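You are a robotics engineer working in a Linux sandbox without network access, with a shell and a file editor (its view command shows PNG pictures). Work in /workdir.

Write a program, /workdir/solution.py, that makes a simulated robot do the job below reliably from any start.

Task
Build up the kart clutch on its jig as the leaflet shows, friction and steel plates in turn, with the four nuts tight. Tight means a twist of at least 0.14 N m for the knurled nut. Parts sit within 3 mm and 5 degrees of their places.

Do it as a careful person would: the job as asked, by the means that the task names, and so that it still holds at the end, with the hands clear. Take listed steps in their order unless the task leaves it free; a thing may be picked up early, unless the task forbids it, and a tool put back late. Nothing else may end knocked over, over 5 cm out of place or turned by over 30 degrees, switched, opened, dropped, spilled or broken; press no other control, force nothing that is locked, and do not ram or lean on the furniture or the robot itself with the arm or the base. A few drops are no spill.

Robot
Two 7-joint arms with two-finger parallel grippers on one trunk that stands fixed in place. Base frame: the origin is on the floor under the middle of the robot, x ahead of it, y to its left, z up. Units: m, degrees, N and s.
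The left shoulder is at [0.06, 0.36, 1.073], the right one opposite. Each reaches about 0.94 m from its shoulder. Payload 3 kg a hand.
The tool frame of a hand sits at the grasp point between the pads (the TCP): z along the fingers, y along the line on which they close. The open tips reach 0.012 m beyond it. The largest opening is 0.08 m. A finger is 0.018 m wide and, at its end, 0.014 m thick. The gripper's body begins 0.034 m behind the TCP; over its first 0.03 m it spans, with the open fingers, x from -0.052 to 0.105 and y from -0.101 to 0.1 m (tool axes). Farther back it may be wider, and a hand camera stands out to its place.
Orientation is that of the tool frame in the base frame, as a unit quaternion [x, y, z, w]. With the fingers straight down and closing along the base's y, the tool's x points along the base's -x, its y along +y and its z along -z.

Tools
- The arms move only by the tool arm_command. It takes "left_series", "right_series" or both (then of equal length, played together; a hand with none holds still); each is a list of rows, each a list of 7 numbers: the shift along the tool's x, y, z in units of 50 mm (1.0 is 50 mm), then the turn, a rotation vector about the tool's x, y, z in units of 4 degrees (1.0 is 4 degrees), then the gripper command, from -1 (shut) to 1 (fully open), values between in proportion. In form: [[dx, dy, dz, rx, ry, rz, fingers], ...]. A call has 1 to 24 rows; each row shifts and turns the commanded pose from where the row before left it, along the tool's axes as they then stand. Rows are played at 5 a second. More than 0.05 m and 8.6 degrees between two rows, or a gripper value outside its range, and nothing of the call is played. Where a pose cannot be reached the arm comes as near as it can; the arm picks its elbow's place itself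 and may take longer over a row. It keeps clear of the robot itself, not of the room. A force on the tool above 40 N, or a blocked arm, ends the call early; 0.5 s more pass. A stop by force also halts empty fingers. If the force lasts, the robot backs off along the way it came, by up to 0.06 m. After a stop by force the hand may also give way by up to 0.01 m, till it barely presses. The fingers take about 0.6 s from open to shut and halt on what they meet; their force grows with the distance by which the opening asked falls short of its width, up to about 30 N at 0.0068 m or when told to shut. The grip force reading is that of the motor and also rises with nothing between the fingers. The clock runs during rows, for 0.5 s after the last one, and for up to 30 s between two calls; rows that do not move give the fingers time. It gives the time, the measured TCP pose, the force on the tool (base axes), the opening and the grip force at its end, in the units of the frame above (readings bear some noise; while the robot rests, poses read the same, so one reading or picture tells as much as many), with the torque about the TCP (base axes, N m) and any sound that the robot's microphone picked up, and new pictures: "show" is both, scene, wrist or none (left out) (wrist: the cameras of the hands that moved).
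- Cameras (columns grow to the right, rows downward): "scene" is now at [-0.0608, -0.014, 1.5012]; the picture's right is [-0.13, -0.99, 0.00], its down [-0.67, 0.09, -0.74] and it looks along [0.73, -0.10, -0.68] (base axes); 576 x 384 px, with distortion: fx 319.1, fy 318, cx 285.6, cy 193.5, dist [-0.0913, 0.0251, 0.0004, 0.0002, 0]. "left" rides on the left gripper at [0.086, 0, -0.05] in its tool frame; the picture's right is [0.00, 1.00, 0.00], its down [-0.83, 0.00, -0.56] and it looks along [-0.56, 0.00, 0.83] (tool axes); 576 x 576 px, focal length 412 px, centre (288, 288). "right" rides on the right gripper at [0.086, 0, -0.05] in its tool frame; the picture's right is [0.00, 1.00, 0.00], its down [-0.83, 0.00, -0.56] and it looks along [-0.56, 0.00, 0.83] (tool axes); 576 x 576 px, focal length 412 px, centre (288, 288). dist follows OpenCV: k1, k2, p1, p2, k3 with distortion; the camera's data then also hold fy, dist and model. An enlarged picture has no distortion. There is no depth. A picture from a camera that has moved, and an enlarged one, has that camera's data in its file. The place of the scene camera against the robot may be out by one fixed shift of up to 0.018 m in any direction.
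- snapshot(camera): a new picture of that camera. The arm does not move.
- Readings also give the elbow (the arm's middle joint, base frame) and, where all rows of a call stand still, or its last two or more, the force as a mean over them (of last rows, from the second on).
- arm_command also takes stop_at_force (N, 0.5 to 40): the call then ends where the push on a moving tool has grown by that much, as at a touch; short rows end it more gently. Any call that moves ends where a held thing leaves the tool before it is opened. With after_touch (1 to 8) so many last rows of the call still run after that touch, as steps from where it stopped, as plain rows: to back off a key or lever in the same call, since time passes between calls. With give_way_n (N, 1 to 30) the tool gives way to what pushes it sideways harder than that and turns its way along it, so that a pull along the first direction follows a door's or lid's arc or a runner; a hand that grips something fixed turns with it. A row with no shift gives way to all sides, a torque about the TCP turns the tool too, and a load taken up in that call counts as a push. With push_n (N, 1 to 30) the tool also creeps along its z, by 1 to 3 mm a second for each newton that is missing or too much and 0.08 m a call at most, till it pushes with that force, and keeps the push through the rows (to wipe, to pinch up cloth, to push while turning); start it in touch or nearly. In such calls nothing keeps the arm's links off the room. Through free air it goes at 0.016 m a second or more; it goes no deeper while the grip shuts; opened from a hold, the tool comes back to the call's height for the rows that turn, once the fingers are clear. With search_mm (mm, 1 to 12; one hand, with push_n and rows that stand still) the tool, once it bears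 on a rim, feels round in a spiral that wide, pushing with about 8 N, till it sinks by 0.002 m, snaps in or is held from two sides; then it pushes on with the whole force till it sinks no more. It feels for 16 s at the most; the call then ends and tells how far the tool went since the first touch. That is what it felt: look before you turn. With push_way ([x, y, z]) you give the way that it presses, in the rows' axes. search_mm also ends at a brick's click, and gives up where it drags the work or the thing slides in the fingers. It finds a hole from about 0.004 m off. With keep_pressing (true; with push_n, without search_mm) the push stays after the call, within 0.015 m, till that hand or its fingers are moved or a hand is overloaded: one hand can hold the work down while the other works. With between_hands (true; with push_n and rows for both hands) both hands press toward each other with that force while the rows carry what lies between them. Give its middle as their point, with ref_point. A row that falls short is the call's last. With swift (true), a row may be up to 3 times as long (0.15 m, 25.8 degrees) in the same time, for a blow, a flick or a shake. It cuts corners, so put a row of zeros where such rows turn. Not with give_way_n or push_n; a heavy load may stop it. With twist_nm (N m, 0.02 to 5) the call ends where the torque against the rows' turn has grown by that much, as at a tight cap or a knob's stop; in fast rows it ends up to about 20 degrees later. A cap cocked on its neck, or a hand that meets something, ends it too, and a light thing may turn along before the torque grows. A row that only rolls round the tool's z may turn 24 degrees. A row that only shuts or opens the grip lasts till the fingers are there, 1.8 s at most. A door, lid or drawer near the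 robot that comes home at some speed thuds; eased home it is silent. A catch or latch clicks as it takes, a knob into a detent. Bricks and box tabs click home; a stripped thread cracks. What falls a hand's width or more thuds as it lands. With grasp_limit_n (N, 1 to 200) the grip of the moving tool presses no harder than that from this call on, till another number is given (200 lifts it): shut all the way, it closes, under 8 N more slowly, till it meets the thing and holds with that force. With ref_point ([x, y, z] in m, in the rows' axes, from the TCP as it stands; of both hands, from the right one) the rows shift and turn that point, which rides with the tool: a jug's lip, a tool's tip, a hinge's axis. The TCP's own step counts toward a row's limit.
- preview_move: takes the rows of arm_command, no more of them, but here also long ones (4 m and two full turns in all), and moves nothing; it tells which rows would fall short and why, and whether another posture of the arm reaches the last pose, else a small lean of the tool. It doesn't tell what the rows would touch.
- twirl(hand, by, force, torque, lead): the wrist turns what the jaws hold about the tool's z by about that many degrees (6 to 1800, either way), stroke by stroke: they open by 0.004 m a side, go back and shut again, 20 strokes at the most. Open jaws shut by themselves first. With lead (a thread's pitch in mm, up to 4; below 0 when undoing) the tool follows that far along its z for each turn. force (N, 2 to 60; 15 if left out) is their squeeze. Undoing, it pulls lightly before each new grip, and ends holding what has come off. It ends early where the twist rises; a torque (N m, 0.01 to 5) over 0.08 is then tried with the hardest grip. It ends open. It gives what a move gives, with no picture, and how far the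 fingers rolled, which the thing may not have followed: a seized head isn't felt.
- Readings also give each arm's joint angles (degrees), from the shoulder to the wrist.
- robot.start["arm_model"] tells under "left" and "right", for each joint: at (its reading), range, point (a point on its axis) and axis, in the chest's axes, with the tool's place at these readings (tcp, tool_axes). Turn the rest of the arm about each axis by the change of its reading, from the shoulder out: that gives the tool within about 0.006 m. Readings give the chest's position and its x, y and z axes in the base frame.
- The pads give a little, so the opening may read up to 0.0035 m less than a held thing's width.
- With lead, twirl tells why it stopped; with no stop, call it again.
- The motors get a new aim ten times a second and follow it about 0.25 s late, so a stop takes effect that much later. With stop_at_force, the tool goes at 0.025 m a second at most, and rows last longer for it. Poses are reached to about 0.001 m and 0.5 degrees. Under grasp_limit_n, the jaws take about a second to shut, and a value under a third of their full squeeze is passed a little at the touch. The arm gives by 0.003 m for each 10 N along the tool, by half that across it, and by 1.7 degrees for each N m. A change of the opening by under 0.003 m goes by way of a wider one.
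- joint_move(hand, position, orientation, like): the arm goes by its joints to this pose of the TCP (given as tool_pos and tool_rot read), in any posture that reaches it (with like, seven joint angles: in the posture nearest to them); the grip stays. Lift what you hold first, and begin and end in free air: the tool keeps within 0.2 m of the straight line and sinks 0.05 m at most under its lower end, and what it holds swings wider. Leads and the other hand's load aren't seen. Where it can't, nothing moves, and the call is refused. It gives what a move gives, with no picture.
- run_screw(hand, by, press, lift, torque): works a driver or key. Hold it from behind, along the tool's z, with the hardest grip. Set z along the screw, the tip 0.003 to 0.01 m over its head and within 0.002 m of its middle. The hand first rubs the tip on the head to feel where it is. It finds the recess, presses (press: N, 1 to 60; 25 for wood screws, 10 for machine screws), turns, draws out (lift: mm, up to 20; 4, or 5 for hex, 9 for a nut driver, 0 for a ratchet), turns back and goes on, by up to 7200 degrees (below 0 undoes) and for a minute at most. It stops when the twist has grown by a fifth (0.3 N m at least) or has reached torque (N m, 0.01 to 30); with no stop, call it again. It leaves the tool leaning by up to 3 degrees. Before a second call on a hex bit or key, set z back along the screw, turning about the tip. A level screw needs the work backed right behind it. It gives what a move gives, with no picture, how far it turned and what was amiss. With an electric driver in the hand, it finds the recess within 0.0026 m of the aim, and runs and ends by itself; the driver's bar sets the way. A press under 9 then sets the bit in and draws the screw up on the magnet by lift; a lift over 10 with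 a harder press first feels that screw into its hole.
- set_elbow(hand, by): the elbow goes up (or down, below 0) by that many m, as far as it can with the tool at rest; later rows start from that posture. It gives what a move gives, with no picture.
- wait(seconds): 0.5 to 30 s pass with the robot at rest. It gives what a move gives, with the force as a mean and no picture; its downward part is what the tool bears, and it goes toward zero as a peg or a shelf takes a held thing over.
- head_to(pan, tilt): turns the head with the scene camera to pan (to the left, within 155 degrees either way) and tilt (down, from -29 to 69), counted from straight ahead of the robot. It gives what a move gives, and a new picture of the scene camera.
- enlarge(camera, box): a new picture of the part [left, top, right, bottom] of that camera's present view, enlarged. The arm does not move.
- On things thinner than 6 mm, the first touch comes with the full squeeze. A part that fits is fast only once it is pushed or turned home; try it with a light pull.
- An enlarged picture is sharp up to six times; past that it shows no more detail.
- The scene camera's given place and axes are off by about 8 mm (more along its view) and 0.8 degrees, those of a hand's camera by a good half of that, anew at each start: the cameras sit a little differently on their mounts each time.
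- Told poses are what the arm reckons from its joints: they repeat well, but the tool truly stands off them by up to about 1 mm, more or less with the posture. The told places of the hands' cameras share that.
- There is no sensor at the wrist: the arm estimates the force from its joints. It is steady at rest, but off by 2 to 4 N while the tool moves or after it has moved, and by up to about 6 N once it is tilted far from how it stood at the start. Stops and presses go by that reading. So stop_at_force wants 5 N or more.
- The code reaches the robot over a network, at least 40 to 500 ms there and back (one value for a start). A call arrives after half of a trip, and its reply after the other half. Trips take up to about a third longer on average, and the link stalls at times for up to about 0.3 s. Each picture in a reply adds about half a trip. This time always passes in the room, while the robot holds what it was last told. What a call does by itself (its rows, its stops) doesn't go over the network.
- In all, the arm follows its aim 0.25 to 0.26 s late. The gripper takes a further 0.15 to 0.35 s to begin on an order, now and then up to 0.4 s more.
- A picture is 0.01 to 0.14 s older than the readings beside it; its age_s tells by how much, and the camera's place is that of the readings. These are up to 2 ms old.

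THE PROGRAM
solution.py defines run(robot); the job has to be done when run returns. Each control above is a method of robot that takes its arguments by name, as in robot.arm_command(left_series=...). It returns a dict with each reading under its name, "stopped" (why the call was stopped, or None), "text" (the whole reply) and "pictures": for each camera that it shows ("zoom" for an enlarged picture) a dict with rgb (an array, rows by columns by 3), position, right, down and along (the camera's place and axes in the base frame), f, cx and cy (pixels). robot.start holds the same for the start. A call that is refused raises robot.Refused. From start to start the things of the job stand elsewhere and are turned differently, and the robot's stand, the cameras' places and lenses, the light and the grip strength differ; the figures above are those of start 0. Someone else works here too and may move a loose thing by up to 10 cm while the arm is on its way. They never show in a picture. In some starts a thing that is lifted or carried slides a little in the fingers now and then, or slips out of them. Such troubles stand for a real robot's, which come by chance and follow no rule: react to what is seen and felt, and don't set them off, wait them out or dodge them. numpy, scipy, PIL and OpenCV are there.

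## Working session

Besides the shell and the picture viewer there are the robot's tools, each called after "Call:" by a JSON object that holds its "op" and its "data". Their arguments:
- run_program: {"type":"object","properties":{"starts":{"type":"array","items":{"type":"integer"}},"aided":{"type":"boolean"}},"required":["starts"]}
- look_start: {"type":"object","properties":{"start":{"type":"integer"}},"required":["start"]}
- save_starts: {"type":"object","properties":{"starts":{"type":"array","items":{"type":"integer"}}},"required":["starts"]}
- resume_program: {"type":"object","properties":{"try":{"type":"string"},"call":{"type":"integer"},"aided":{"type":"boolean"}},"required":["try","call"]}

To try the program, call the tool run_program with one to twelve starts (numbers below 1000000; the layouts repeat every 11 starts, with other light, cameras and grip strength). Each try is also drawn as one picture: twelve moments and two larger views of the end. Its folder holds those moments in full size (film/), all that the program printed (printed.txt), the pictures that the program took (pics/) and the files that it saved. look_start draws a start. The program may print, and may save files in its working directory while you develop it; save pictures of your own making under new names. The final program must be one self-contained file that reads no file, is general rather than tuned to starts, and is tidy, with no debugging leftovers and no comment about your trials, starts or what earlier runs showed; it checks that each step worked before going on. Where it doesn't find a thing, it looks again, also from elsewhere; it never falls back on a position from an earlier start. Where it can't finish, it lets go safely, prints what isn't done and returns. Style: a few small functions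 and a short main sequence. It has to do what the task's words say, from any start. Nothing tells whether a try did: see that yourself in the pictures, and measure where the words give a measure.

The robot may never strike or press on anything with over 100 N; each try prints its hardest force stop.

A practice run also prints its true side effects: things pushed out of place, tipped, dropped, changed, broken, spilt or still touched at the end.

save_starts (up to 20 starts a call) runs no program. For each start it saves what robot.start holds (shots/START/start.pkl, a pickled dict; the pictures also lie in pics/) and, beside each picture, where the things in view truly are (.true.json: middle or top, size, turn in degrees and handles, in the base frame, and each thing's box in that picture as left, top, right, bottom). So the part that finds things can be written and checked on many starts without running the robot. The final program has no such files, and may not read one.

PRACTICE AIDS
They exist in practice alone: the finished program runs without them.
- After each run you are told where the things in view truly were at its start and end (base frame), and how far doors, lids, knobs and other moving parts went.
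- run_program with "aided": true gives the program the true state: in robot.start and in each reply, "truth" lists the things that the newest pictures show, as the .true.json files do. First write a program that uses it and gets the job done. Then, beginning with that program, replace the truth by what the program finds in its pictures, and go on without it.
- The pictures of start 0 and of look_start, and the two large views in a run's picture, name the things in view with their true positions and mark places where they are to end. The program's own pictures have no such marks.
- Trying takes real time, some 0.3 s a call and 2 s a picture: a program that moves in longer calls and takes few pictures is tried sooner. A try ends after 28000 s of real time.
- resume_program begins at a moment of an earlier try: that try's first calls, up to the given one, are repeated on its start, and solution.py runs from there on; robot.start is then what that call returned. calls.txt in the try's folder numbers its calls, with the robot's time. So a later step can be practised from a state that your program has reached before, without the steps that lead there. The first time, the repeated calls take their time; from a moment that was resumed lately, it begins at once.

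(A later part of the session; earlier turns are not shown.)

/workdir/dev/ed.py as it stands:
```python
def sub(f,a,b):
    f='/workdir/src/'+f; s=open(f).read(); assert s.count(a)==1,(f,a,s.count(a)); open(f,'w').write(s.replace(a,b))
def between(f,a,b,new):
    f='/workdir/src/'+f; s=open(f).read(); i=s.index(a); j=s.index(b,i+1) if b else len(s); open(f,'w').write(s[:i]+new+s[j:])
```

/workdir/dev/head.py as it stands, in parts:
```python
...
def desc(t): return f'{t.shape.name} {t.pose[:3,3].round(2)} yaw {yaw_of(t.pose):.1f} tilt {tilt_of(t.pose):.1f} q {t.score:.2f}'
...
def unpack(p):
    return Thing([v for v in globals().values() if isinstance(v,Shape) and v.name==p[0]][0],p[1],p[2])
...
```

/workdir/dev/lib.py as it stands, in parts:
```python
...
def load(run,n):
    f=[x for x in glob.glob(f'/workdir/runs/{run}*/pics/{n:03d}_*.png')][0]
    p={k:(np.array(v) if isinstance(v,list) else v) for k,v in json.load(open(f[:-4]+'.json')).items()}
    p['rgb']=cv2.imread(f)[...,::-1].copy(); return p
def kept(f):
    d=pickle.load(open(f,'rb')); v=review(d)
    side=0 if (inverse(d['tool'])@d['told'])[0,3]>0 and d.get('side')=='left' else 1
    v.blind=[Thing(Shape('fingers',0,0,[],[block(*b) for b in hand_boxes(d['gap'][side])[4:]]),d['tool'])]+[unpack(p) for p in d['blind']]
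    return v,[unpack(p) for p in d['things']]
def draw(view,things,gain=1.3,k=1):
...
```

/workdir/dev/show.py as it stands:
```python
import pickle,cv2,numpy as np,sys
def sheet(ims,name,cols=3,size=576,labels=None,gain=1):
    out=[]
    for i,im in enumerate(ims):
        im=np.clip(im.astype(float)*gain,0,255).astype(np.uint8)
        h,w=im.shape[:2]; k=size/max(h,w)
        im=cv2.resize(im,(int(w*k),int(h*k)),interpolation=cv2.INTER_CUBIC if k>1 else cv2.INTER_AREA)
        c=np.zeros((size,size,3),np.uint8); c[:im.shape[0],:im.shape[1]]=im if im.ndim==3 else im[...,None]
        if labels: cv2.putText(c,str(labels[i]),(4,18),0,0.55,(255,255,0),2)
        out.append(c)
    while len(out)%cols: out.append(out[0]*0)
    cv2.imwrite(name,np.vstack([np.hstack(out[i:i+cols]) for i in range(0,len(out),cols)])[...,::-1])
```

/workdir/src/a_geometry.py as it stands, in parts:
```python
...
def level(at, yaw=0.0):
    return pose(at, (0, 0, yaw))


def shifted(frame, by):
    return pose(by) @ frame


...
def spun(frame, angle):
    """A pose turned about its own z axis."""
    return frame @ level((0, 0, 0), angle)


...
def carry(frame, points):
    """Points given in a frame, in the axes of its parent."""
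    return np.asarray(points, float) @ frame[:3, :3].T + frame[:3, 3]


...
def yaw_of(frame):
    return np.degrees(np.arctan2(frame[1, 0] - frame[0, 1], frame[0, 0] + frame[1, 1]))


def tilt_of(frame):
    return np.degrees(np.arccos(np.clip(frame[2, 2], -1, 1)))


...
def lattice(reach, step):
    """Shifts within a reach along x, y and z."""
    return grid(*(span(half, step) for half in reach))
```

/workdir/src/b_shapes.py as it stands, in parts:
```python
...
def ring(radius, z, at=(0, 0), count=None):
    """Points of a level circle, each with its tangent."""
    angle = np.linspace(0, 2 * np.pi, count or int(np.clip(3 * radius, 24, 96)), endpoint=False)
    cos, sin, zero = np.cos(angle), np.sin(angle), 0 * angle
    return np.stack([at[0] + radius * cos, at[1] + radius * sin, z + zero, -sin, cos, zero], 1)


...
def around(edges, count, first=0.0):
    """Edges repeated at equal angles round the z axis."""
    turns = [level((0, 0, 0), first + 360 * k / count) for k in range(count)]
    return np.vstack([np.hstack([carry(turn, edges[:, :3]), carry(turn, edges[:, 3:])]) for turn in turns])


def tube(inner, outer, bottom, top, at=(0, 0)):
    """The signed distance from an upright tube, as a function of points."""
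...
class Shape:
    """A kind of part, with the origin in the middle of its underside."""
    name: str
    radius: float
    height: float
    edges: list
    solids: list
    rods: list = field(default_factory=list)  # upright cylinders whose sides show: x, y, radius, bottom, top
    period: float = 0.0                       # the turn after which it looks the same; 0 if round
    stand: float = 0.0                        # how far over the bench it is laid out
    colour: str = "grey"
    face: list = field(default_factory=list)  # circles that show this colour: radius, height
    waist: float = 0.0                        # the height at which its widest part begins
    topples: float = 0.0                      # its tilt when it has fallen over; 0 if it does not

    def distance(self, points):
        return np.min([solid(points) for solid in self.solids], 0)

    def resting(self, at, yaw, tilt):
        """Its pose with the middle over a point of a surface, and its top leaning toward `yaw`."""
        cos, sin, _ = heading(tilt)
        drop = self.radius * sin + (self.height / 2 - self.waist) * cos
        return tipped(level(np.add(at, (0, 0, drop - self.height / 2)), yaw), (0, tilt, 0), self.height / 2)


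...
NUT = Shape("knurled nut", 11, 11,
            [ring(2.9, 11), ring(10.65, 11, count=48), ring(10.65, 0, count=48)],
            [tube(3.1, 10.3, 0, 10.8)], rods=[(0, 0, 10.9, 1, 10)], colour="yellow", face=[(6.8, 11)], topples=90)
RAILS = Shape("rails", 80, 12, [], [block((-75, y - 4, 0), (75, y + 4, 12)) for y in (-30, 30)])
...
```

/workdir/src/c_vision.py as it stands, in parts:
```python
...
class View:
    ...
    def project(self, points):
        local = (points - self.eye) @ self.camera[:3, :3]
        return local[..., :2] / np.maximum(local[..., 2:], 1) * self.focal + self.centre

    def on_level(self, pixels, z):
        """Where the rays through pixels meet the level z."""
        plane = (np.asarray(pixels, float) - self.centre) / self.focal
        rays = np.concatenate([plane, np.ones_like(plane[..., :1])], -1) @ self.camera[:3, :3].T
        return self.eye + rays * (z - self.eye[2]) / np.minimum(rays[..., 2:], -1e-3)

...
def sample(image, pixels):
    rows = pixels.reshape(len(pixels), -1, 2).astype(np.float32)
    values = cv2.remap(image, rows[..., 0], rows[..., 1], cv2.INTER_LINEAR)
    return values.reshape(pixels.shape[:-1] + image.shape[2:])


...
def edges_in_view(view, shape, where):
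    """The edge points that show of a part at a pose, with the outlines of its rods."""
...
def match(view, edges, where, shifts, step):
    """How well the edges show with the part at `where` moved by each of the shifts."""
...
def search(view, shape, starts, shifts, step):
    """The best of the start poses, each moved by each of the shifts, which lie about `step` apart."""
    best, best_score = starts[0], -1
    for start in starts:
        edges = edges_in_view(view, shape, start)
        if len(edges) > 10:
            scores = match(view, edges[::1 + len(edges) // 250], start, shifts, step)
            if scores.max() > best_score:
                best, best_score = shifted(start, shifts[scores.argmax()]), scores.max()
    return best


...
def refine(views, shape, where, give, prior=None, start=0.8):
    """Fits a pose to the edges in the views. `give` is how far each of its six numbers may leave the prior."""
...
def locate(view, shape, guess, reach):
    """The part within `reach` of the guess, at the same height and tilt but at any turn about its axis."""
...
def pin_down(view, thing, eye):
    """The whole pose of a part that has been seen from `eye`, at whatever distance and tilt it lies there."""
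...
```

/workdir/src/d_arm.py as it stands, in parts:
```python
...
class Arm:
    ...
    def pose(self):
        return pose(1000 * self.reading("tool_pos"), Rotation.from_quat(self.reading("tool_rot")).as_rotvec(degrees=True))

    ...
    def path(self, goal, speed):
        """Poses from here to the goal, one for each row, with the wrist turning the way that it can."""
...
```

View /workdir/tmp/a.png

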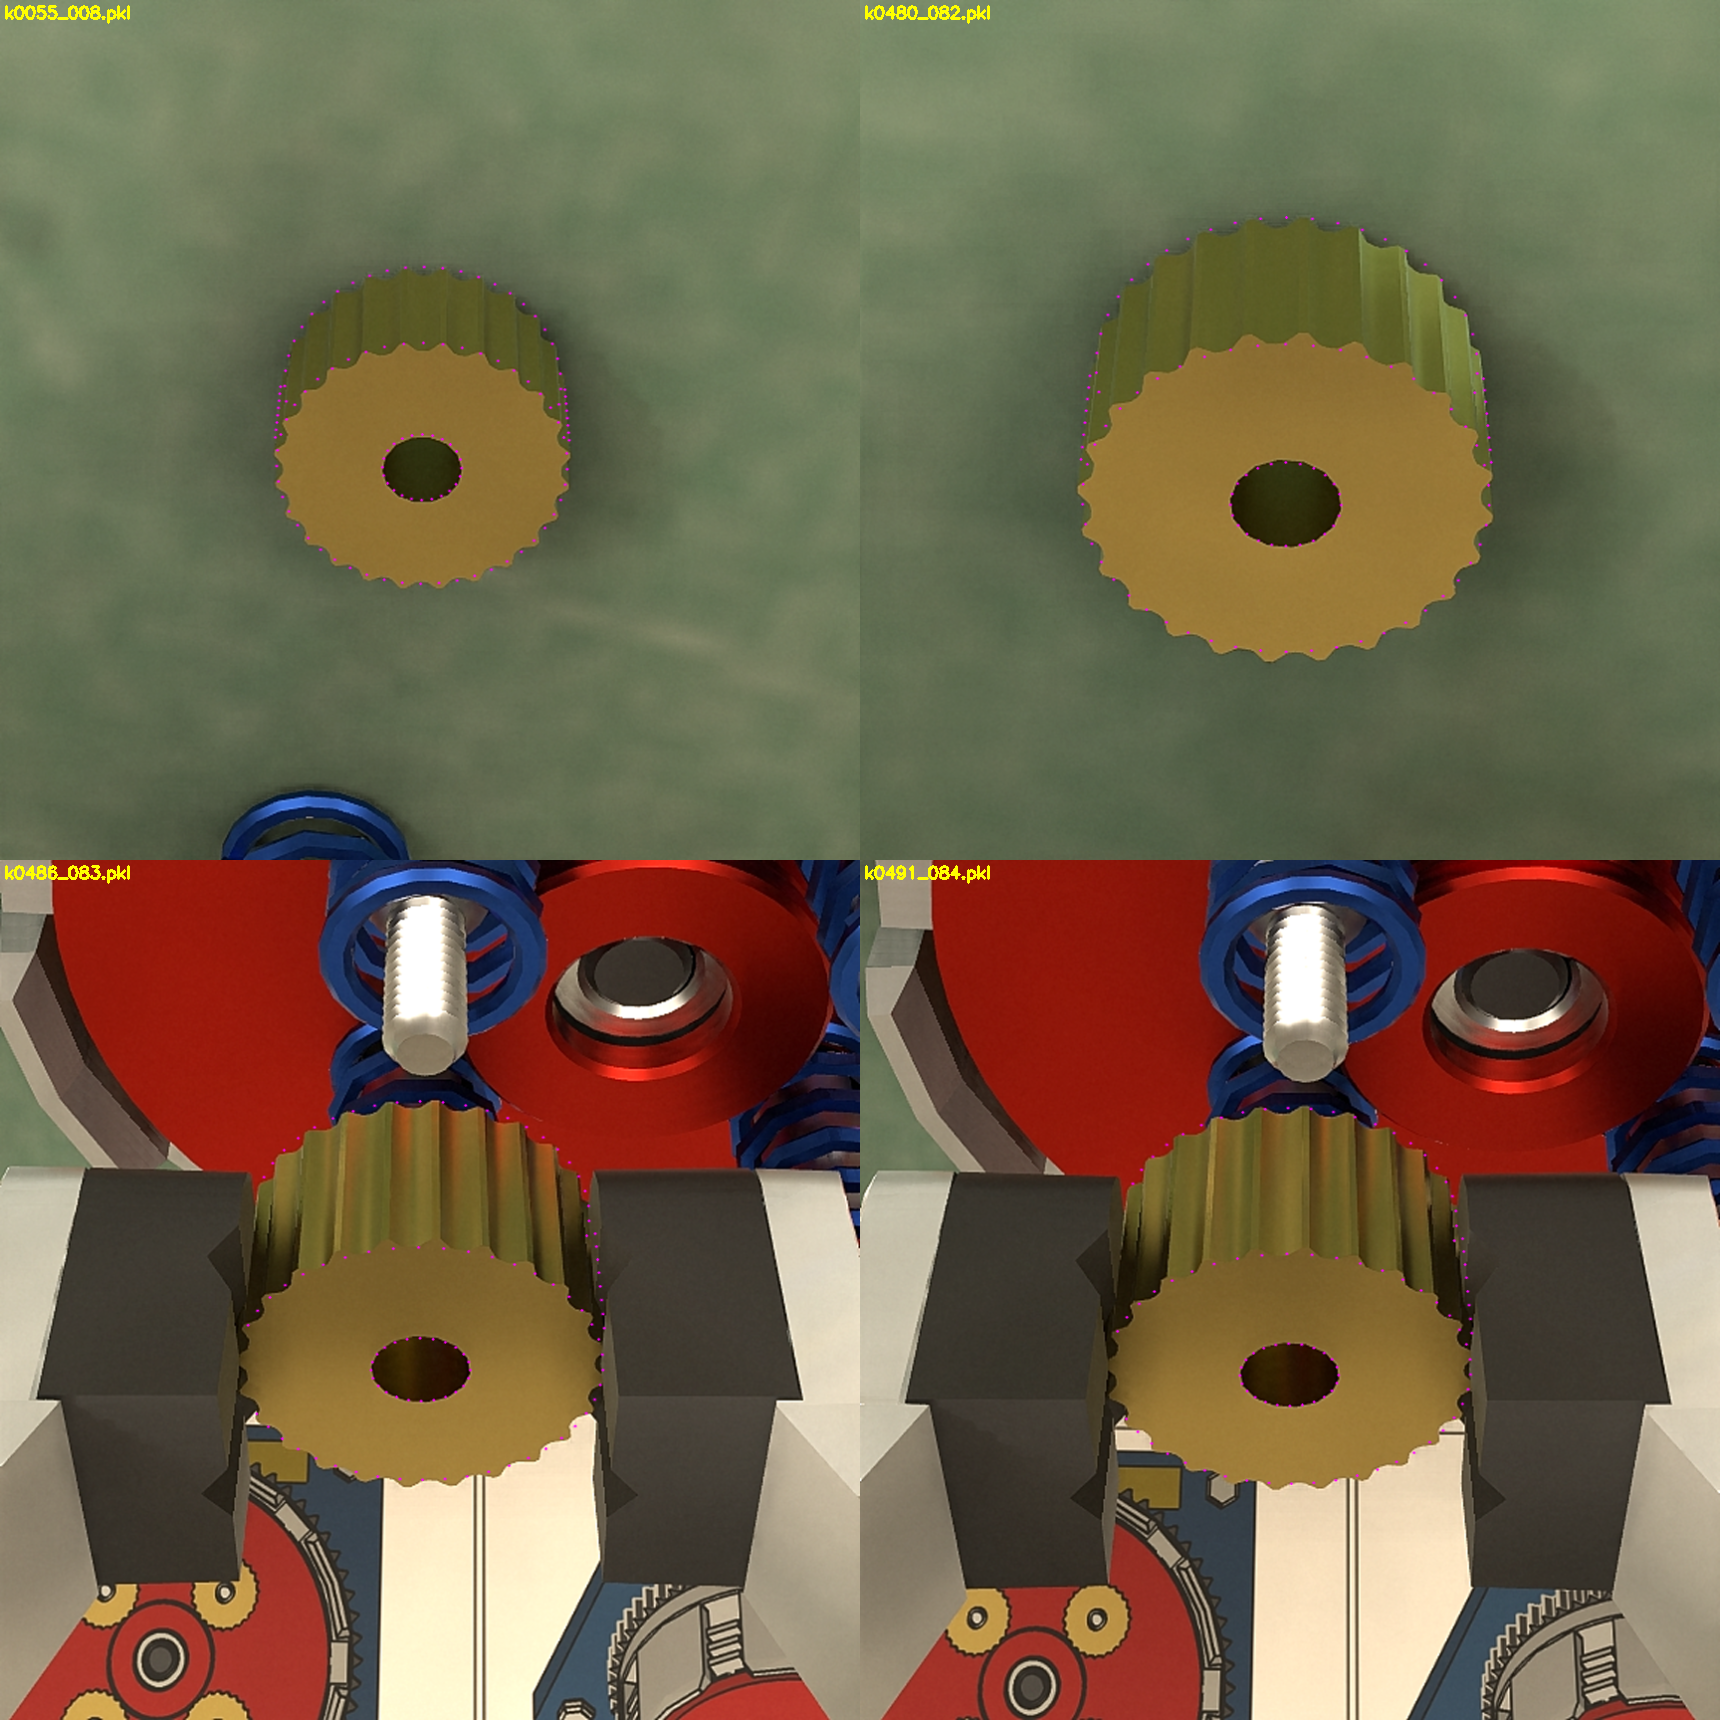

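```bash
cd /workdir && grep -B3 -A3 'held thing' runs/023_start18/log.txt | cut -c1-220; cat > tmp/t.py <<'EOF'
exec(open('/workdir/dev/lib.py').read())
import matplotlib; matplotlib.use('Agg')
EOF
cat > tmp/t.py <<'EOF'
exec(open('/workdir/dev/lib.py').read())
for run,z in (('023_start18',740.4),('023_start20',740.0),('023_start15',740.2),('023_start19',740.3),('023_start11',739.5)):
  n=0
  for f in sorted(glob.glob(f'runs/{run}/k*.pkl')):
    d=pickle.load(open(f,'rb'))
    if d['things'][0][0]!='knurled nut' or d['things'][0][1][2,3]>750 or d['things'][0][2]<0.55: continue
    v,t=kept(f); t=t[0]; n+=1
    if n not in (1,2,5,6): continue
    c=v.on_level(v.project(carry(t.pose,(0,0,11))),z+11)
    ang=np.arange(0,360,0.5); H=np.stack([np.cos(np.radians(ang)),np.sin(np.radians(ang)),0*ang],1)
    res=[]
    for r0,r1 in ((9,12),(2,4)):
        rr=np.arange(r0,r1,0.02); cc=c.copy()
        for it in range(2):
            px=v.project(cc+H[:,None]*rr[None,:,None]); im=cv2.GaussianBlur(v.rgb[...,0].astype(np.float32),(0,0),0.7)
            g=np.abs(np.gradient(cv2.blur(sample(im,px),(7,1)),axis=1)); r=rr[g.argmax(1)]
            A=np.c_[np.ones(720),H[:,:2]]; x=np.linalg.lstsq(A,r,rcond=None)[0]; cc[:2]+=x[1:]
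        res.append((r,cc))
    r=res[0][0]; F=np.fft.rfft(r)/720; k=5+np.abs(F[5:60]).argmax(); ph=np.degrees(-np.angle(F[k]))/k
    fold=((ang-ph+7.5)%15); prof=[np.median(r[(fold>=a)&(fold<a+1)]) for a in range(15)]
    print(f[-24:],k,np.round(prof,2),'hole',np.median(res[1][0]).round(3),(res[1][1]-res[0][1])[:2])
EOF
python3 tmp/t.py
```

```text
[572 971s w1685] line up [-0.3  -0.96  0.28]
[574 973s w1691] line up [ 0.8  -0.36 -0.62]
[577 976s w1704] lowered [0.4  0.24 4.58] [1.3 0.6 0.8]
[580 982s w1714] SETBACK the right arm was stopped in row 3 (right hand): the held thing left the tool; the commanded pose is now the measured one
[584 987s w1719] seat knurled nut [ 815.74 -189.59  858.05] yaw 0.2 tilt 1.1 q 0.38 [ 0.18  0.81 23.95] [0.19, 0.38] False T?
[586 990s w1722] seat knurled nut [ 815.68 -190.69  831.53] yaw 0.2 tilt 0.2 q 0.37 [ 0.12 -0.3  -2.57] [0.28, 0.37] False T?
[594 1005s w1745] examined knurled nut [ 632.47 -142.    741.08] yaw 0.0 tilt 2.6 q 0.73 [-1.15 -0.27  0.78] True T[631, -78, 740, 751] y-86.0 t0
23_start18/k0053_007.pkl 24 [10.38 10.42 10.46 10.56 10.7  10.88 11.02 11.06 11.03 10.94 10.77 10.63 10.48 10.38 10.38] hole 2.9 [ 0.08 -0.06]
23_start18/k0055_008.pkl 24 [10.34 10.36 10.42 10.56 10.7  10.9  11.02 11.04 11.02 10.9  10.73 10.54 10.4  10.36 10.36] hole 2.9 [-0. -0.]
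23_start18/k0406_077.pkl 24 [10.38 10.4  10.44 10.59 10.76 10.92 11.06 11.08 11.06 10.91 10.76 10.58 10.44 10.4  10.38] hole 2.9 [ 0.01 -0.  ]
23_start18/k0480_082.pkl 24 [10.36 10.38 10.42 10.54 10.7  10.88 11.02 11.06 11.04 10.94 10.76 10.6  10.46 10.39 10.36] hole 2.9 [ 0.   -0.01]
23_start20/k0049_005.pkl 24 [10.38 10.38 10.44 10.54 10.72 10.89 11.02 11.06 11.04 10.94 10.8  10.62 10.46 10.4  10.38] hole 2.9 [ 0.03 -0.05]
23_start20/k0057_009.pkl 24 [10.38 10.4  10.46 10.6  10.73 10.92 11.06 11.08 11.03 10.94 10.82 10.64 10.5  10.42 10.4 ] hole 2.9 [ 0.05 -0.05]
23_start20/k0388_076.pkl 24 [10.38 10.4  10.46 10.58 10.75 10.93 11.06 11.08 11.06 10.92 10.72 10.59 10.44 10.4  10.38] hole 2.9 [0. 0.]
23_start20/k0441_085.pkl 24 [10.36 10.38 10.44 10.58 10.72 10.91 11.02 11.06 11.02 10.9  10.71 10.56 10.42 10.38 10.36] hole 2.9 [ 0. -0.]
23_start15/k0061_006.pkl 24 [10.34 10.38 10.44 10.58 10.75 10.93 11.02 11.04 11.02 10.87 10.7  10.56 10.42 10.38 10.34] hole 2.88 [ 0.01 -0.03]
23_start15/k0065_008.pkl 24 [10.39 10.43 10.48 10.6  10.77 10.92 11.02 11.02 10.98 10.88 10.73 10.58 10.48 10.4  10.38] hole 2.88 [ 0.09 -0.07]
23_start19/k0049_005.pkl 24 [10.32 10.34 10.38 10.54 10.7  10.86 11.   11.   11.   10.9  10.69 10.54 10.41 10.36 10.32] hole 2.88 [-0.  0.]
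23_start19/k0051_006.pkl 24 [10.32 10.35 10.4  10.51 10.68 10.86 11.   11.02 11.   10.9  10.74 10.56 10.42 10.36 10.34] hole 2.88 [ 0. -0.]
23_start19/k0381_073.pkl 24 [10.3  10.32 10.36 10.5  10.64 10.84 10.96 11.   10.98 10.86 10.68 10.52 10.38 10.32 10.3 ] hole 2.86 [ 0.01 -0.  ]
23_start19/k0459_078.pkl 24 [10.32 10.35 10.4  10.52 10.7  10.86 11.   11.02 11.   10.88 10.72 10.56 10.4  10.36 10.32] hole 2.88 [0.   0.01]
23_start11/k0051_006.pkl 24 [10.36 10.38 10.42 10.54 10.7  10.86 11.   11.04 11.04 10.92 10.76 10.6  10.46 10.4  10.36] hole 2.88 [ 0.01 -0.  ]
23_start11/k0055_008.pkl 24 [10.34 10.38 10.44 10.58 10.75 10.92 11.   11.02 11.   10.86 10.69 10.53 10.4  10.36 10.34] hole 2.88 [0. 0.]
```

```bash
cd /workdir && python3 - <<'EOF'
import sys; sys.path.insert(0,'dev')
from ed import *
sub('b_shapes.py','''            [ring(2.9, 11), ring(10.65, 11, count=48), ring(10.65, 0, count=48)],
            [tube(3.1, 10.3, 0, 10.8)], rods=[(0, 0, 10.9, 1, 10)], colour="yellow", face=[(6.8, 11)], topples=90)''',
'''            [ring(2.88, 11)] + [around(ring(radius, z, count=1), 24, first) for radius, first in ((11, 0), (10.35, 7.5))
                                for z in (0, 11)],
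            [tube(3.1, 10.2, 0, 10.8)], rods=[(0, 0, 10.97, 1, 10)], colour="yellow", face=[(6.8, 11)], topples=90,
            spins=(0, -3, 3, -6, 6))''')
sub('b_shapes.py','''0 if it does not

''','''0 if it does not
    spins: tuple = (0,)                       # turns to try with a round part, for the sake of its knurl

''')
sub('c_vision.py','''    for start in starts:
        edges = edges_in_view(view, shape, start)
        if len(edges) > 10:
            scores = match(view, edges[::1 + len(edges) // 250]''','''    for start in itertools.starmap(spun, itertools.product(starts, shape.spins)):
        edges = edges_in_view(view, shape, start)
        if len(edges) > 10:
            scores = match(view, edges[::1 + len(edges) // 250]''')
EOF
cat > tmp/t.py <<'EOF'
exec(open('/workdir/dev/lib.py').read())
for run,z in (('023_start18',740.4),('023_start20',740.0),('023_start17',740.9),('023_start19',740.3))[int(sys.argv[1])::2]:
  print(run)
  for f in sorted(glob.glob(f'runs/{run}/k*.pkl')):
    d=pickle.load(open(f,'rb'))
    if d['things'][0][0]!='knurled nut' or d['things'][0][2]<0.42: continue
    v,t=kept(f); t=t[0]; t0=time.time()
    if 'guess' in d:
        r=pin_down(v,unpack(d['guess']),d['eye']); print('  ex',desc(r),'old',t.pose[:3,3],f'{t.score:.2f} {time.time()-t0:.1f}s')
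    elif t.pose[2,3]<750:
        r=locate(v,NUT,level((*t.pose[:2,3],z),0),6); r2=refine([v],NUT,r.pose,(3,3,3,5,5,0)); print('  hover',f'{r.score:.2f}',desc(r2),f'{t.score:.2f}')
    elif t.pose[2,3]>842:
        out=[]
        for dz in (0,-1.5):
            prior=t.pose@pose((0,0,0)); ray=(v.eye-t.middle); ray/=ray[2]; prior=shifted(level(t.pose[:3,3],yaw_of(t.pose)),dz*ray)
            found=search(v,NUT,[prior],lattice((0.6,0.6,8),0.3),0.3); r=refine([v],NUT,found,(0.9,0.9,2.5,2,2,0),prior,0.6)
            out.append(f'{r.pose[:3,3]-t.pose[:3,3]} t{tilt_of(r.pose):.1f} q{r.score:.2f}')
        print('  hand',f[-13:-8],*out,f'old q{t.score:.2f}')
EOF
python3 tmp/t.py 0 > tmp/s1.txt & python3 tmp/t.py 1; wait; cat tmp/s1.txt
```

```text
023_start20
  ex knurled nut [ 597.26 -241.53  740.31] yaw -3.0 tilt 0.0 q 0.81 old [ 595.81 -241.81  741.84] 0.72 2.9s
  ex knurled nut [611.97 -89.27 740.53] yaw -0.0 tilt 0.0 q 0.77 old [610.92 -89.76 741.72] 0.73 2.8s
  ex knurled nut [ 668.09 -228.61  740.44] yaw -0.0 tilt 0.0 q 0.79 old [ 666.39 -229.02  743.12] 0.71 2.7s
  ex knurled nut [709.27 -87.56 740.54] yaw -9.0 tilt 0.0 q 0.79 old [708.39 -88.   741.78] 0.76 2.7s
  hover 0.82 knurled nut [ 667.95 -228.45  740.33] yaw 0.0 tilt 0.2 q 0.82 0.68
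  hand k0394 [ 0.16 -0.04 -0.12] t1.1 q0.73 [ 3.19  0.82 -1.46] t0.3 q0.84 old q0.74
  hand k0399 [ 0.14  0.09 -0.16] t0.7 q0.78 [ 3.01  0.81 -1.39] t0.3 q0.86 old q0.80
  hand k0404 [ 0.18  0.04 -0.07] t0.5 q0.81 [ 2.95  0.82 -1.26] t0.6 q0.86 old q0.80
  hand k0409 [ 0.05 -0.05  0.01] t0.7 q0.80 [ 2.8   0.72 -1.11] t1.5 q0.84 old q0.78
  hand k0414 [ 0.1   0.09 -0.01] t0.6 q0.83 [ 2.65  0.82 -1.06] t1.4 q0.86 old q0.78
  hand k0419 [ 0.18 -0.02 -0.03] t0.9 q0.84 [ 2.61  0.68 -1.02] t1.7 q0.85 old q0.79
  ex knurled nut [ 667.9  -227.96  740.34] yaw 3.0 tilt 0.0 q 0.76 old [ 666.1  -228.46  742.24] 0.72 4.5s
  hover 0.83 knurled nut [612.05 -89.24 740.36] yaw 0.0 tilt 0.1 q 0.83 0.75
  hand k0450 [ 0.7   0.01 -0.35] t0.6 q0.86 [ 2.3   0.5  -1.07] t0.1 q0.86 old q0.81
  hand k0455 [ 0.59 -0.06 -0.21] t0.4 q0.84 [ 2.5   0.49 -1.05] t0.5 q0.85 old q0.79
  hover 0.79 knurled nut [ 668.4  -228.38  740.28] yaw -0.0 tilt 0.1 q 0.79 0.70
  hand k0519 [ 0.16 -0.06 -0.02] t1.2 q0.77 [ 1.68 -0.07 -0.96] t2.6 q0.78 old q0.65
  hand k0524 [ 0.72 -0.19 -0.56] t0.1 q0.78 [ 1.55 -0.2  -1.12] t0.6 q0.78 old q0.69
  hand k0529 [ 0.75 -0.19 -0.61] t0.8 q0.80 [ 1.59 -0.19 -1.19] t0.5 q0.79 old q0.68
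  hand k0534 [ 0.74 -0.14 -0.6 ] t0.8 q0.78 [ 1.47 -0.14 -1.11] t0.4 q0.78 old q0.70
  hand k0539 [ 0.72 -0.06 -0.63] t1.1 q0.79 [ 1.44 -0.07 -1.11] t0.7 q0.79 old q0.68
  hover 0.84 knurled nut [ 597.17 -241.43  740.57] yaw -3.0 tilt 0.1 q 0.84 0.76
  hand k0585 [-0.01 -0.01 -0.02] t1.0 q0.67 [ 1.83  1.75 -1.21] t1.6 q0.66 old q0.74
  hover 0.79 knurled nut [709.06 -87.53 740.48] yaw 6.0 tilt 0.3 q 0.79 0.72
  hand k0645 [ 0.1  -0.07 -0.08] t0.3 q0.47 [ 1.64  1.19 -1.42] t0.5 q0.52 old q0.64
023_start19
  ex knurled nut [600.73 -96.25 740.11] yaw -0.0 tilt 0.0 q 0.71 old [599.82 -96.66 741.02] 0.66 2.6s
  ex knurled nut [ 617.2  -143.69  740.31] yaw -0.0 tilt 0.0 q 0.71 old [ 616.3  -144.05  741.02] 0.63 2.7s
  ex knurled nut [ 595.01 -237.68  740.27] yaw -3.0 tilt 0.0 q 0.71 old [ 594.26 -237.9   741.02] 0.63 2.5s
  ex knurled nut [ 633.44 -185.75  740.34] yaw -9.0 tilt 0.0 q 0.67 old [ 632.44 -186.05  741.33] 0.65 2.6s
  hover 0.72 knurled nut [ 594.91 -237.72  740.13] yaw -3.0 tilt 0.0 q 0.72 0.63
  hand k0387 [ 0.04  0.2  -0.06] t0.7 q0.71 [ 2.91  1.82 -1.19] t0.7 q0.66 old q0.76
  hand k0392 [ 0.1  -0.01 -0.05] t0.3 q0.67 [ 2.98  1.72 -1.22] t0.6 q0.61 old q0.74
  hand k0397 [ 0.03 -0.01 -0.03] t0.4 q0.63 [ 2.85  1.74 -1.21] t0.7 q0.61 old q0.75
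  hover 0.71 knurled nut [600.73 -96.34 740.24] yaw 0.0 tilt 0.1 q 0.71 0.64
  hand k0465 [ 0.25  0.15 -0.22] t0.3 q0.69 [ 1.58  0.85 -1.05] t0.6 q0.69 old q0.65
  hand k0470 [ 0.54  0.24 -0.42] t0.4 q0.70 [ 1.54  0.78 -1.04] t0.5 q0.70 old q0.60
  hover 0.68 knurled nut [ 633.57 -185.41  740.31] yaw -9.0 tilt 0.1 q 0.68 0.66
  hand k0508 [-0.02  0.17 -0.13] t0.8 q0.61 [ 2.35  2.32 -1.35] t0.3 q0.59 old q0.72
  hand k0513 [-0.06  0.11 -0.05] t0.5 q0.58 [ 2.34  2.31 -1.31] t0.1 q0.57 old q0.68
  hand k0518 [ 0.03  0.15 -0.04] t0.7 q0.64 [ 2.31  2.28 -1.24] t0.3 q0.60 old q0.70
  hover 0.73 knurled nut [ 617.31 -143.44  740.13] yaw -0.0 tilt 0.0 q 0.73 0.62
  hand k0572 [-0.07  0.02 -0.04] t0.3 q0.47 [ 1.51  1.5  -1.28] t0.6 q0.50 old q0.61
023_start18
  ex knurled nut [ 603.91 -132.81  740.68] yaw -6.0 tilt 0.0 q 0.82 old [ 602.68 -133.28  741.79] 0.71 2.6s
  ex knurled nut [ 612.46 -204.86  740.67] yaw -6.0 tilt 0.0 q 0.77 old [ 611.22 -205.23  742.22] 0.76 2.7s
  ex knurled nut [ 626.62 -293.9   740.59] yaw 6.0 tilt 0.0 q 0.81 old [ 625.93 -293.78  740.88] 0.73 2.6s
  ex knurled nut [631.64 -78.63 740.73] yaw 6.0 tilt 0.0 q 0.78 old [630.76 -79.02 741.58] 0.71 2.5s
  hover 0.81 knurled nut [ 612.07 -204.81  740.76] yaw -6.0 tilt 0.1 q 0.82 0.76
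  hand k0412 [ 0.01 -0.04 -0.02] t0.4 q0.72 [ 2.86  0.76 -1.29] t0.3 q0.71 old q0.84
  hand k0419 [-0.01  0.    0.03] t0.4 q0.73 [ 2.93  0.82 -1.25] t0.3 q0.70 old q0.83
  hand k0424 [-0.02 -0.02 -0.03] t0.4 q0.69 [ 3.14  0.87 -1.35] t0.4 q0.65 old q0.84
  hover 0.83 knurled nut [ 603.86 -133.05  740.74] yaw -6.0 tilt 0.2 q 0.83 0.71
  hand k0486 [-0.03 -0.03 -0.08] t0.3 q0.58 [ 1.83 -0.05 -1.3 ] t0.7 q0.55 old q0.70
  hand k0491 [0.04 0.01 0.05] t0.1 q0.57 [ 1.79 -0.   -1.18] t0.6 q0.57 old q0.72
  hand k0496 [0.01 0.1  0.08] t0.1 q0.55 [ 1.95 -0.03 -1.27] t0.7 q0.56 old q0.76
  hand k0505 [0.08 0.08 0.01] t0.1 q0.55 [ 1.94  0.01 -1.28] t0.5 q0.54 old q0.75
  hand k0510 [0.03 0.08 0.01] t0.3 q0.54 [ 1.91 -0.02 -1.29] t0.4 q0.55 old q0.77
  hand k0515 [ 0.08  0.09 -0.02] t0.3 q0.54 [ 1.98  0.02 -1.31] t0.3 q0.54 old q0.75
  ex knurled nut [ 604.17 -132.82  740.76] yaw 9.0 tilt 0.0 q 0.77 old [ 602.64 -133.49  742.38] 0.74 4.5s
  hover 0.80 knurled nut [ 604.45 -133.09  740.65] yaw -9.0 tilt 0.3 q 0.80 0.71
  hand k0546 [ 0.1  -0.08  0.05] t1.3 q0.78 [ 1.61 -0.07 -0.91] t2.5 q0.81 old q0.66
  hand k0551 [ 0.33 -0.05 -0.08] t1.2 q0.80 [ 1.63 -0.02 -0.94] t2.1 q0.81 old q0.70
  hand k0556 [ 0.3  -0.01 -0.07] t0.6 q0.79 [ 1.75 -0.03 -1.05] t1.6 q0.79 old q0.69
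  hand k0561 [ 0.71 -0.02 -0.62] t0.9 q0.82 [ 1.48 -0.03 -1.15] t0.4 q0.82 old q0.68
  hand k0566 [ 0.72  0.03 -0.65] t0.9 q0.83 [ 1.51  0.02 -1.19] t0.4 q0.84 old q0.70
  hand k0571 [ 0.75  0.01 -0.68] t1.4 q0.83 [ 1.57  0.04 -1.27] t1.0 q0.83 old q0.69
  ex knurled nut [ 633.27 -141.97  740.59] yaw 6.0 tilt 0.0 q 0.80 old [ 632.47 -142.    741.08] 0.73 4.5s
  hover 0.80 knurled nut [631.46 -78.71 740.41] yaw 6.0 tilt 0.1 q 0.80 0.71
  hand k0603 [-0.12 -0.05  0.01] t0.3 q0.63 [ 1.91 -0.09 -1.35] t0.6 q0.60 old q0.74
  hand k0608 [-0.09 -0.01  0.13] t0.2 q0.65 [ 1.86 -0.09 -1.2 ] t0.8 q0.64 old q0.74
  hover 0.83 knurled nut [ 626.75 -294.09  740.58] yaw 6.0 tilt 0.2 q 0.83 0.69
  hand k0646 [ 0.14  0.02 -0.01] t2.0 q0.75 [ 1.75  1.91 -1.27] t1.8 q0.65 old q0.71
  hover 0.80 knurled nut [ 633.23 -142.53  740.7 ] yaw 6.0 tilt 0.2 q 0.80 0.69
  hand k0702 [-0.05 -0.03 -0.  ] t0.4 q0.44 [ 1.3   1.34 -1.4 ] t0.6 q0.49 old q0.64
023_start17
  ex knurled nut [ 632.65 -263.09  741.05] yaw -3.0 tilt 0.0 q 0.61 old [ 631.99 -262.92  741.6 ] 0.52 2.5s
  ex knurled nut [ 607.91 -132.59  741.14] yaw -3.0 tilt 0.0 q 0.61 old [ 606.85 -132.94  742.06] 0.54 2.5s
  ex knurled nut [ 628.3  -196.09  740.79] yaw 6.0 tilt 0.0 q 0.62 old [ 627.35 -196.37  741.57] 0.56 2.6s
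  ex knurled nut [626.18 -71.63 740.88] yaw 0.0 tilt 0.0 q 0.61 old [625.1  -72.26 742.15] 0.56 2.6s
  hover 0.63 knurled nut [625.95 -71.82 740.77] yaw 0.0 tilt 0.3 q 0.62 0.56
  hand k0400 [ 0.15  0.13 -0.08] t0.5 q0.75 [ 2.57 -0.01 -1.14] t0.6 q0.76 old q0.71
  hand k0405 [ 0.24  0.08 -0.04] t0.4 q0.77 [ 2.63  0.01 -1.05] t1.0 q0.77 old q0.70
  hover 0.64 knurled nut [ 632.65 -263.    741.06] yaw -3.0 tilt 0.4 q 0.64 0.52
  hand k0467 [0.05 0.05 0.04] t0.2 q0.54 [ 1.87  0.07 -1.16] t0.4 q0.53 old q0.58
  hover 0.66 knurled nut [ 628.08 -195.89  740.89] yaw 6.0 tilt 0.4 q 0.67 0.55
  hand k0507 [-0.03  0.01  0.02] t1.0 q0.57 [ 1.92  1.85 -1.25] t1.3 q0.48 old q0.56
  hover 0.61 knurled nut [ 608.1  -132.08  740.89] yaw -3.0 tilt 0.3 q 0.62 0.54
  hand k0565 [0.   0.   0.07] t1.2 q0.55 [ 1.18  1.13 -1.07] t1.5 q0.54 old q0.48
  hand k0570 [0.1  0.05 0.03] t1.1 q0.56 [ 1.18  1.   -0.94] t1.7 q0.57 old q0.49
```

```bash
cd /workdir && cat > tmp/t.py <<'EOF'
exec(open('/workdir/dev/lib.py').read())
ims=[]
for run,k in (('023_start18','0486'),('023_start18','0412'),('023_start18','0702'),('023_start20','0645'),('023_start20','0394'),('023_start19','0508')):
    f=glob.glob(f'runs/{run}/k{k}*.pkl')[0]; v,t=kept(f); t=t[0]
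    top=carry(t.pose,(0,0,11)); ray=(top-v.eye); ray/=np.linalg.norm(ray); out=[]; best=None
    for d in np.arange(-3,5.1,1):
        fits=[]
        for ph in np.arange(0,15,1.5):
            p=spun(shifted(t.pose,d*ray),ph); r=refine([v],NUT,p,(0.02,0.02,0.02,2,2,0),start=0.3); fits.append((r.score,ph,r))
        s,ph,r=max(fits,key=lambda x:x[0]); out.append(f'{d:.0f}:{s:.2f}/{ph}')
        if best is None or s>best.score: best=r
    print(run,k,*out,desc(best)); ims.append(draw(v,[best],1.3,2)[250:950,200:950])
sheet([np.ascontiguousarray(cv2.resize(i,(640,640))) for i in ims],'tmp/a.png',3,640,['']*6)
EOF
python3 tmp/t.py
```

```text
023_start18 0486 -3:0.66/12.0 -2:0.67/10.5 -1:0.71/9.0 0:0.76/10.5 1:0.76/10.5 2:0.78/10.5 3:0.77/10.5 4:0.71/10.5 5:0.60/4.5 knurled nut [ 817.54 -189.66  855.63] yaw 10.7 tilt 1.5 q 0.78
023_start18 0412 -3:0.70/7.5 -2:0.75/7.5 -1:0.83/7.5 0:0.87/7.5 1:0.87/7.5 2:0.87/7.5 3:0.86/7.5 4:0.85/7.5 5:0.82/7.5 knurled nut [ 855.93 -151.19  852.2 ] yaw 22.5 tilt 0.3 q 0.87
023_start18 0702 -3:0.61/7.5 -2:0.68/7.5 -1:0.73/7.5 0:0.73/7.5 1:0.73/7.5 2:0.71/6.0 3:0.67/7.5 4:0.53/9.0 5:0.53/12.0 knurled nut [ 815.84 -151.29  856.14] yaw 51.6 tilt 0.6 q 0.73
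023_start20 0645 -3:0.56/0.0 -2:0.62/7.5 -1:0.68/7.5 0:0.70/7.5 1:0.71/7.5 2:0.72/7.5 3:0.70/7.5 4:0.65/7.5 5:0.60/7.5 knurled nut [ 818.87 -149.19  854.  ] yaw 49.1 tilt 0.7 q 0.72
023_start20 0394 -3:0.69/0.0 -2:0.70/13.5 -1:0.72/13.5 0:0.74/12.0 1:0.81/1.5 2:0.84/1.5 3:0.84/1.5 4:0.85/1.5 5:0.87/1.5 knurled nut [ 860.15 -150.09  849.43] yaw 16.0 tilt 0.2 q 0.87
023_start19 0508 -3:0.63/9.0 -2:0.66/9.0 -1:0.69/7.5 0:0.73/7.5 1:0.74/7.5 2:0.74/7.5 3:0.73/7.5 4:0.66/6.0 5:0.59/1.5 knurled nut [ 853.27 -190.69  855.71] yaw 49.1 tilt 0.7 q 0.74
```

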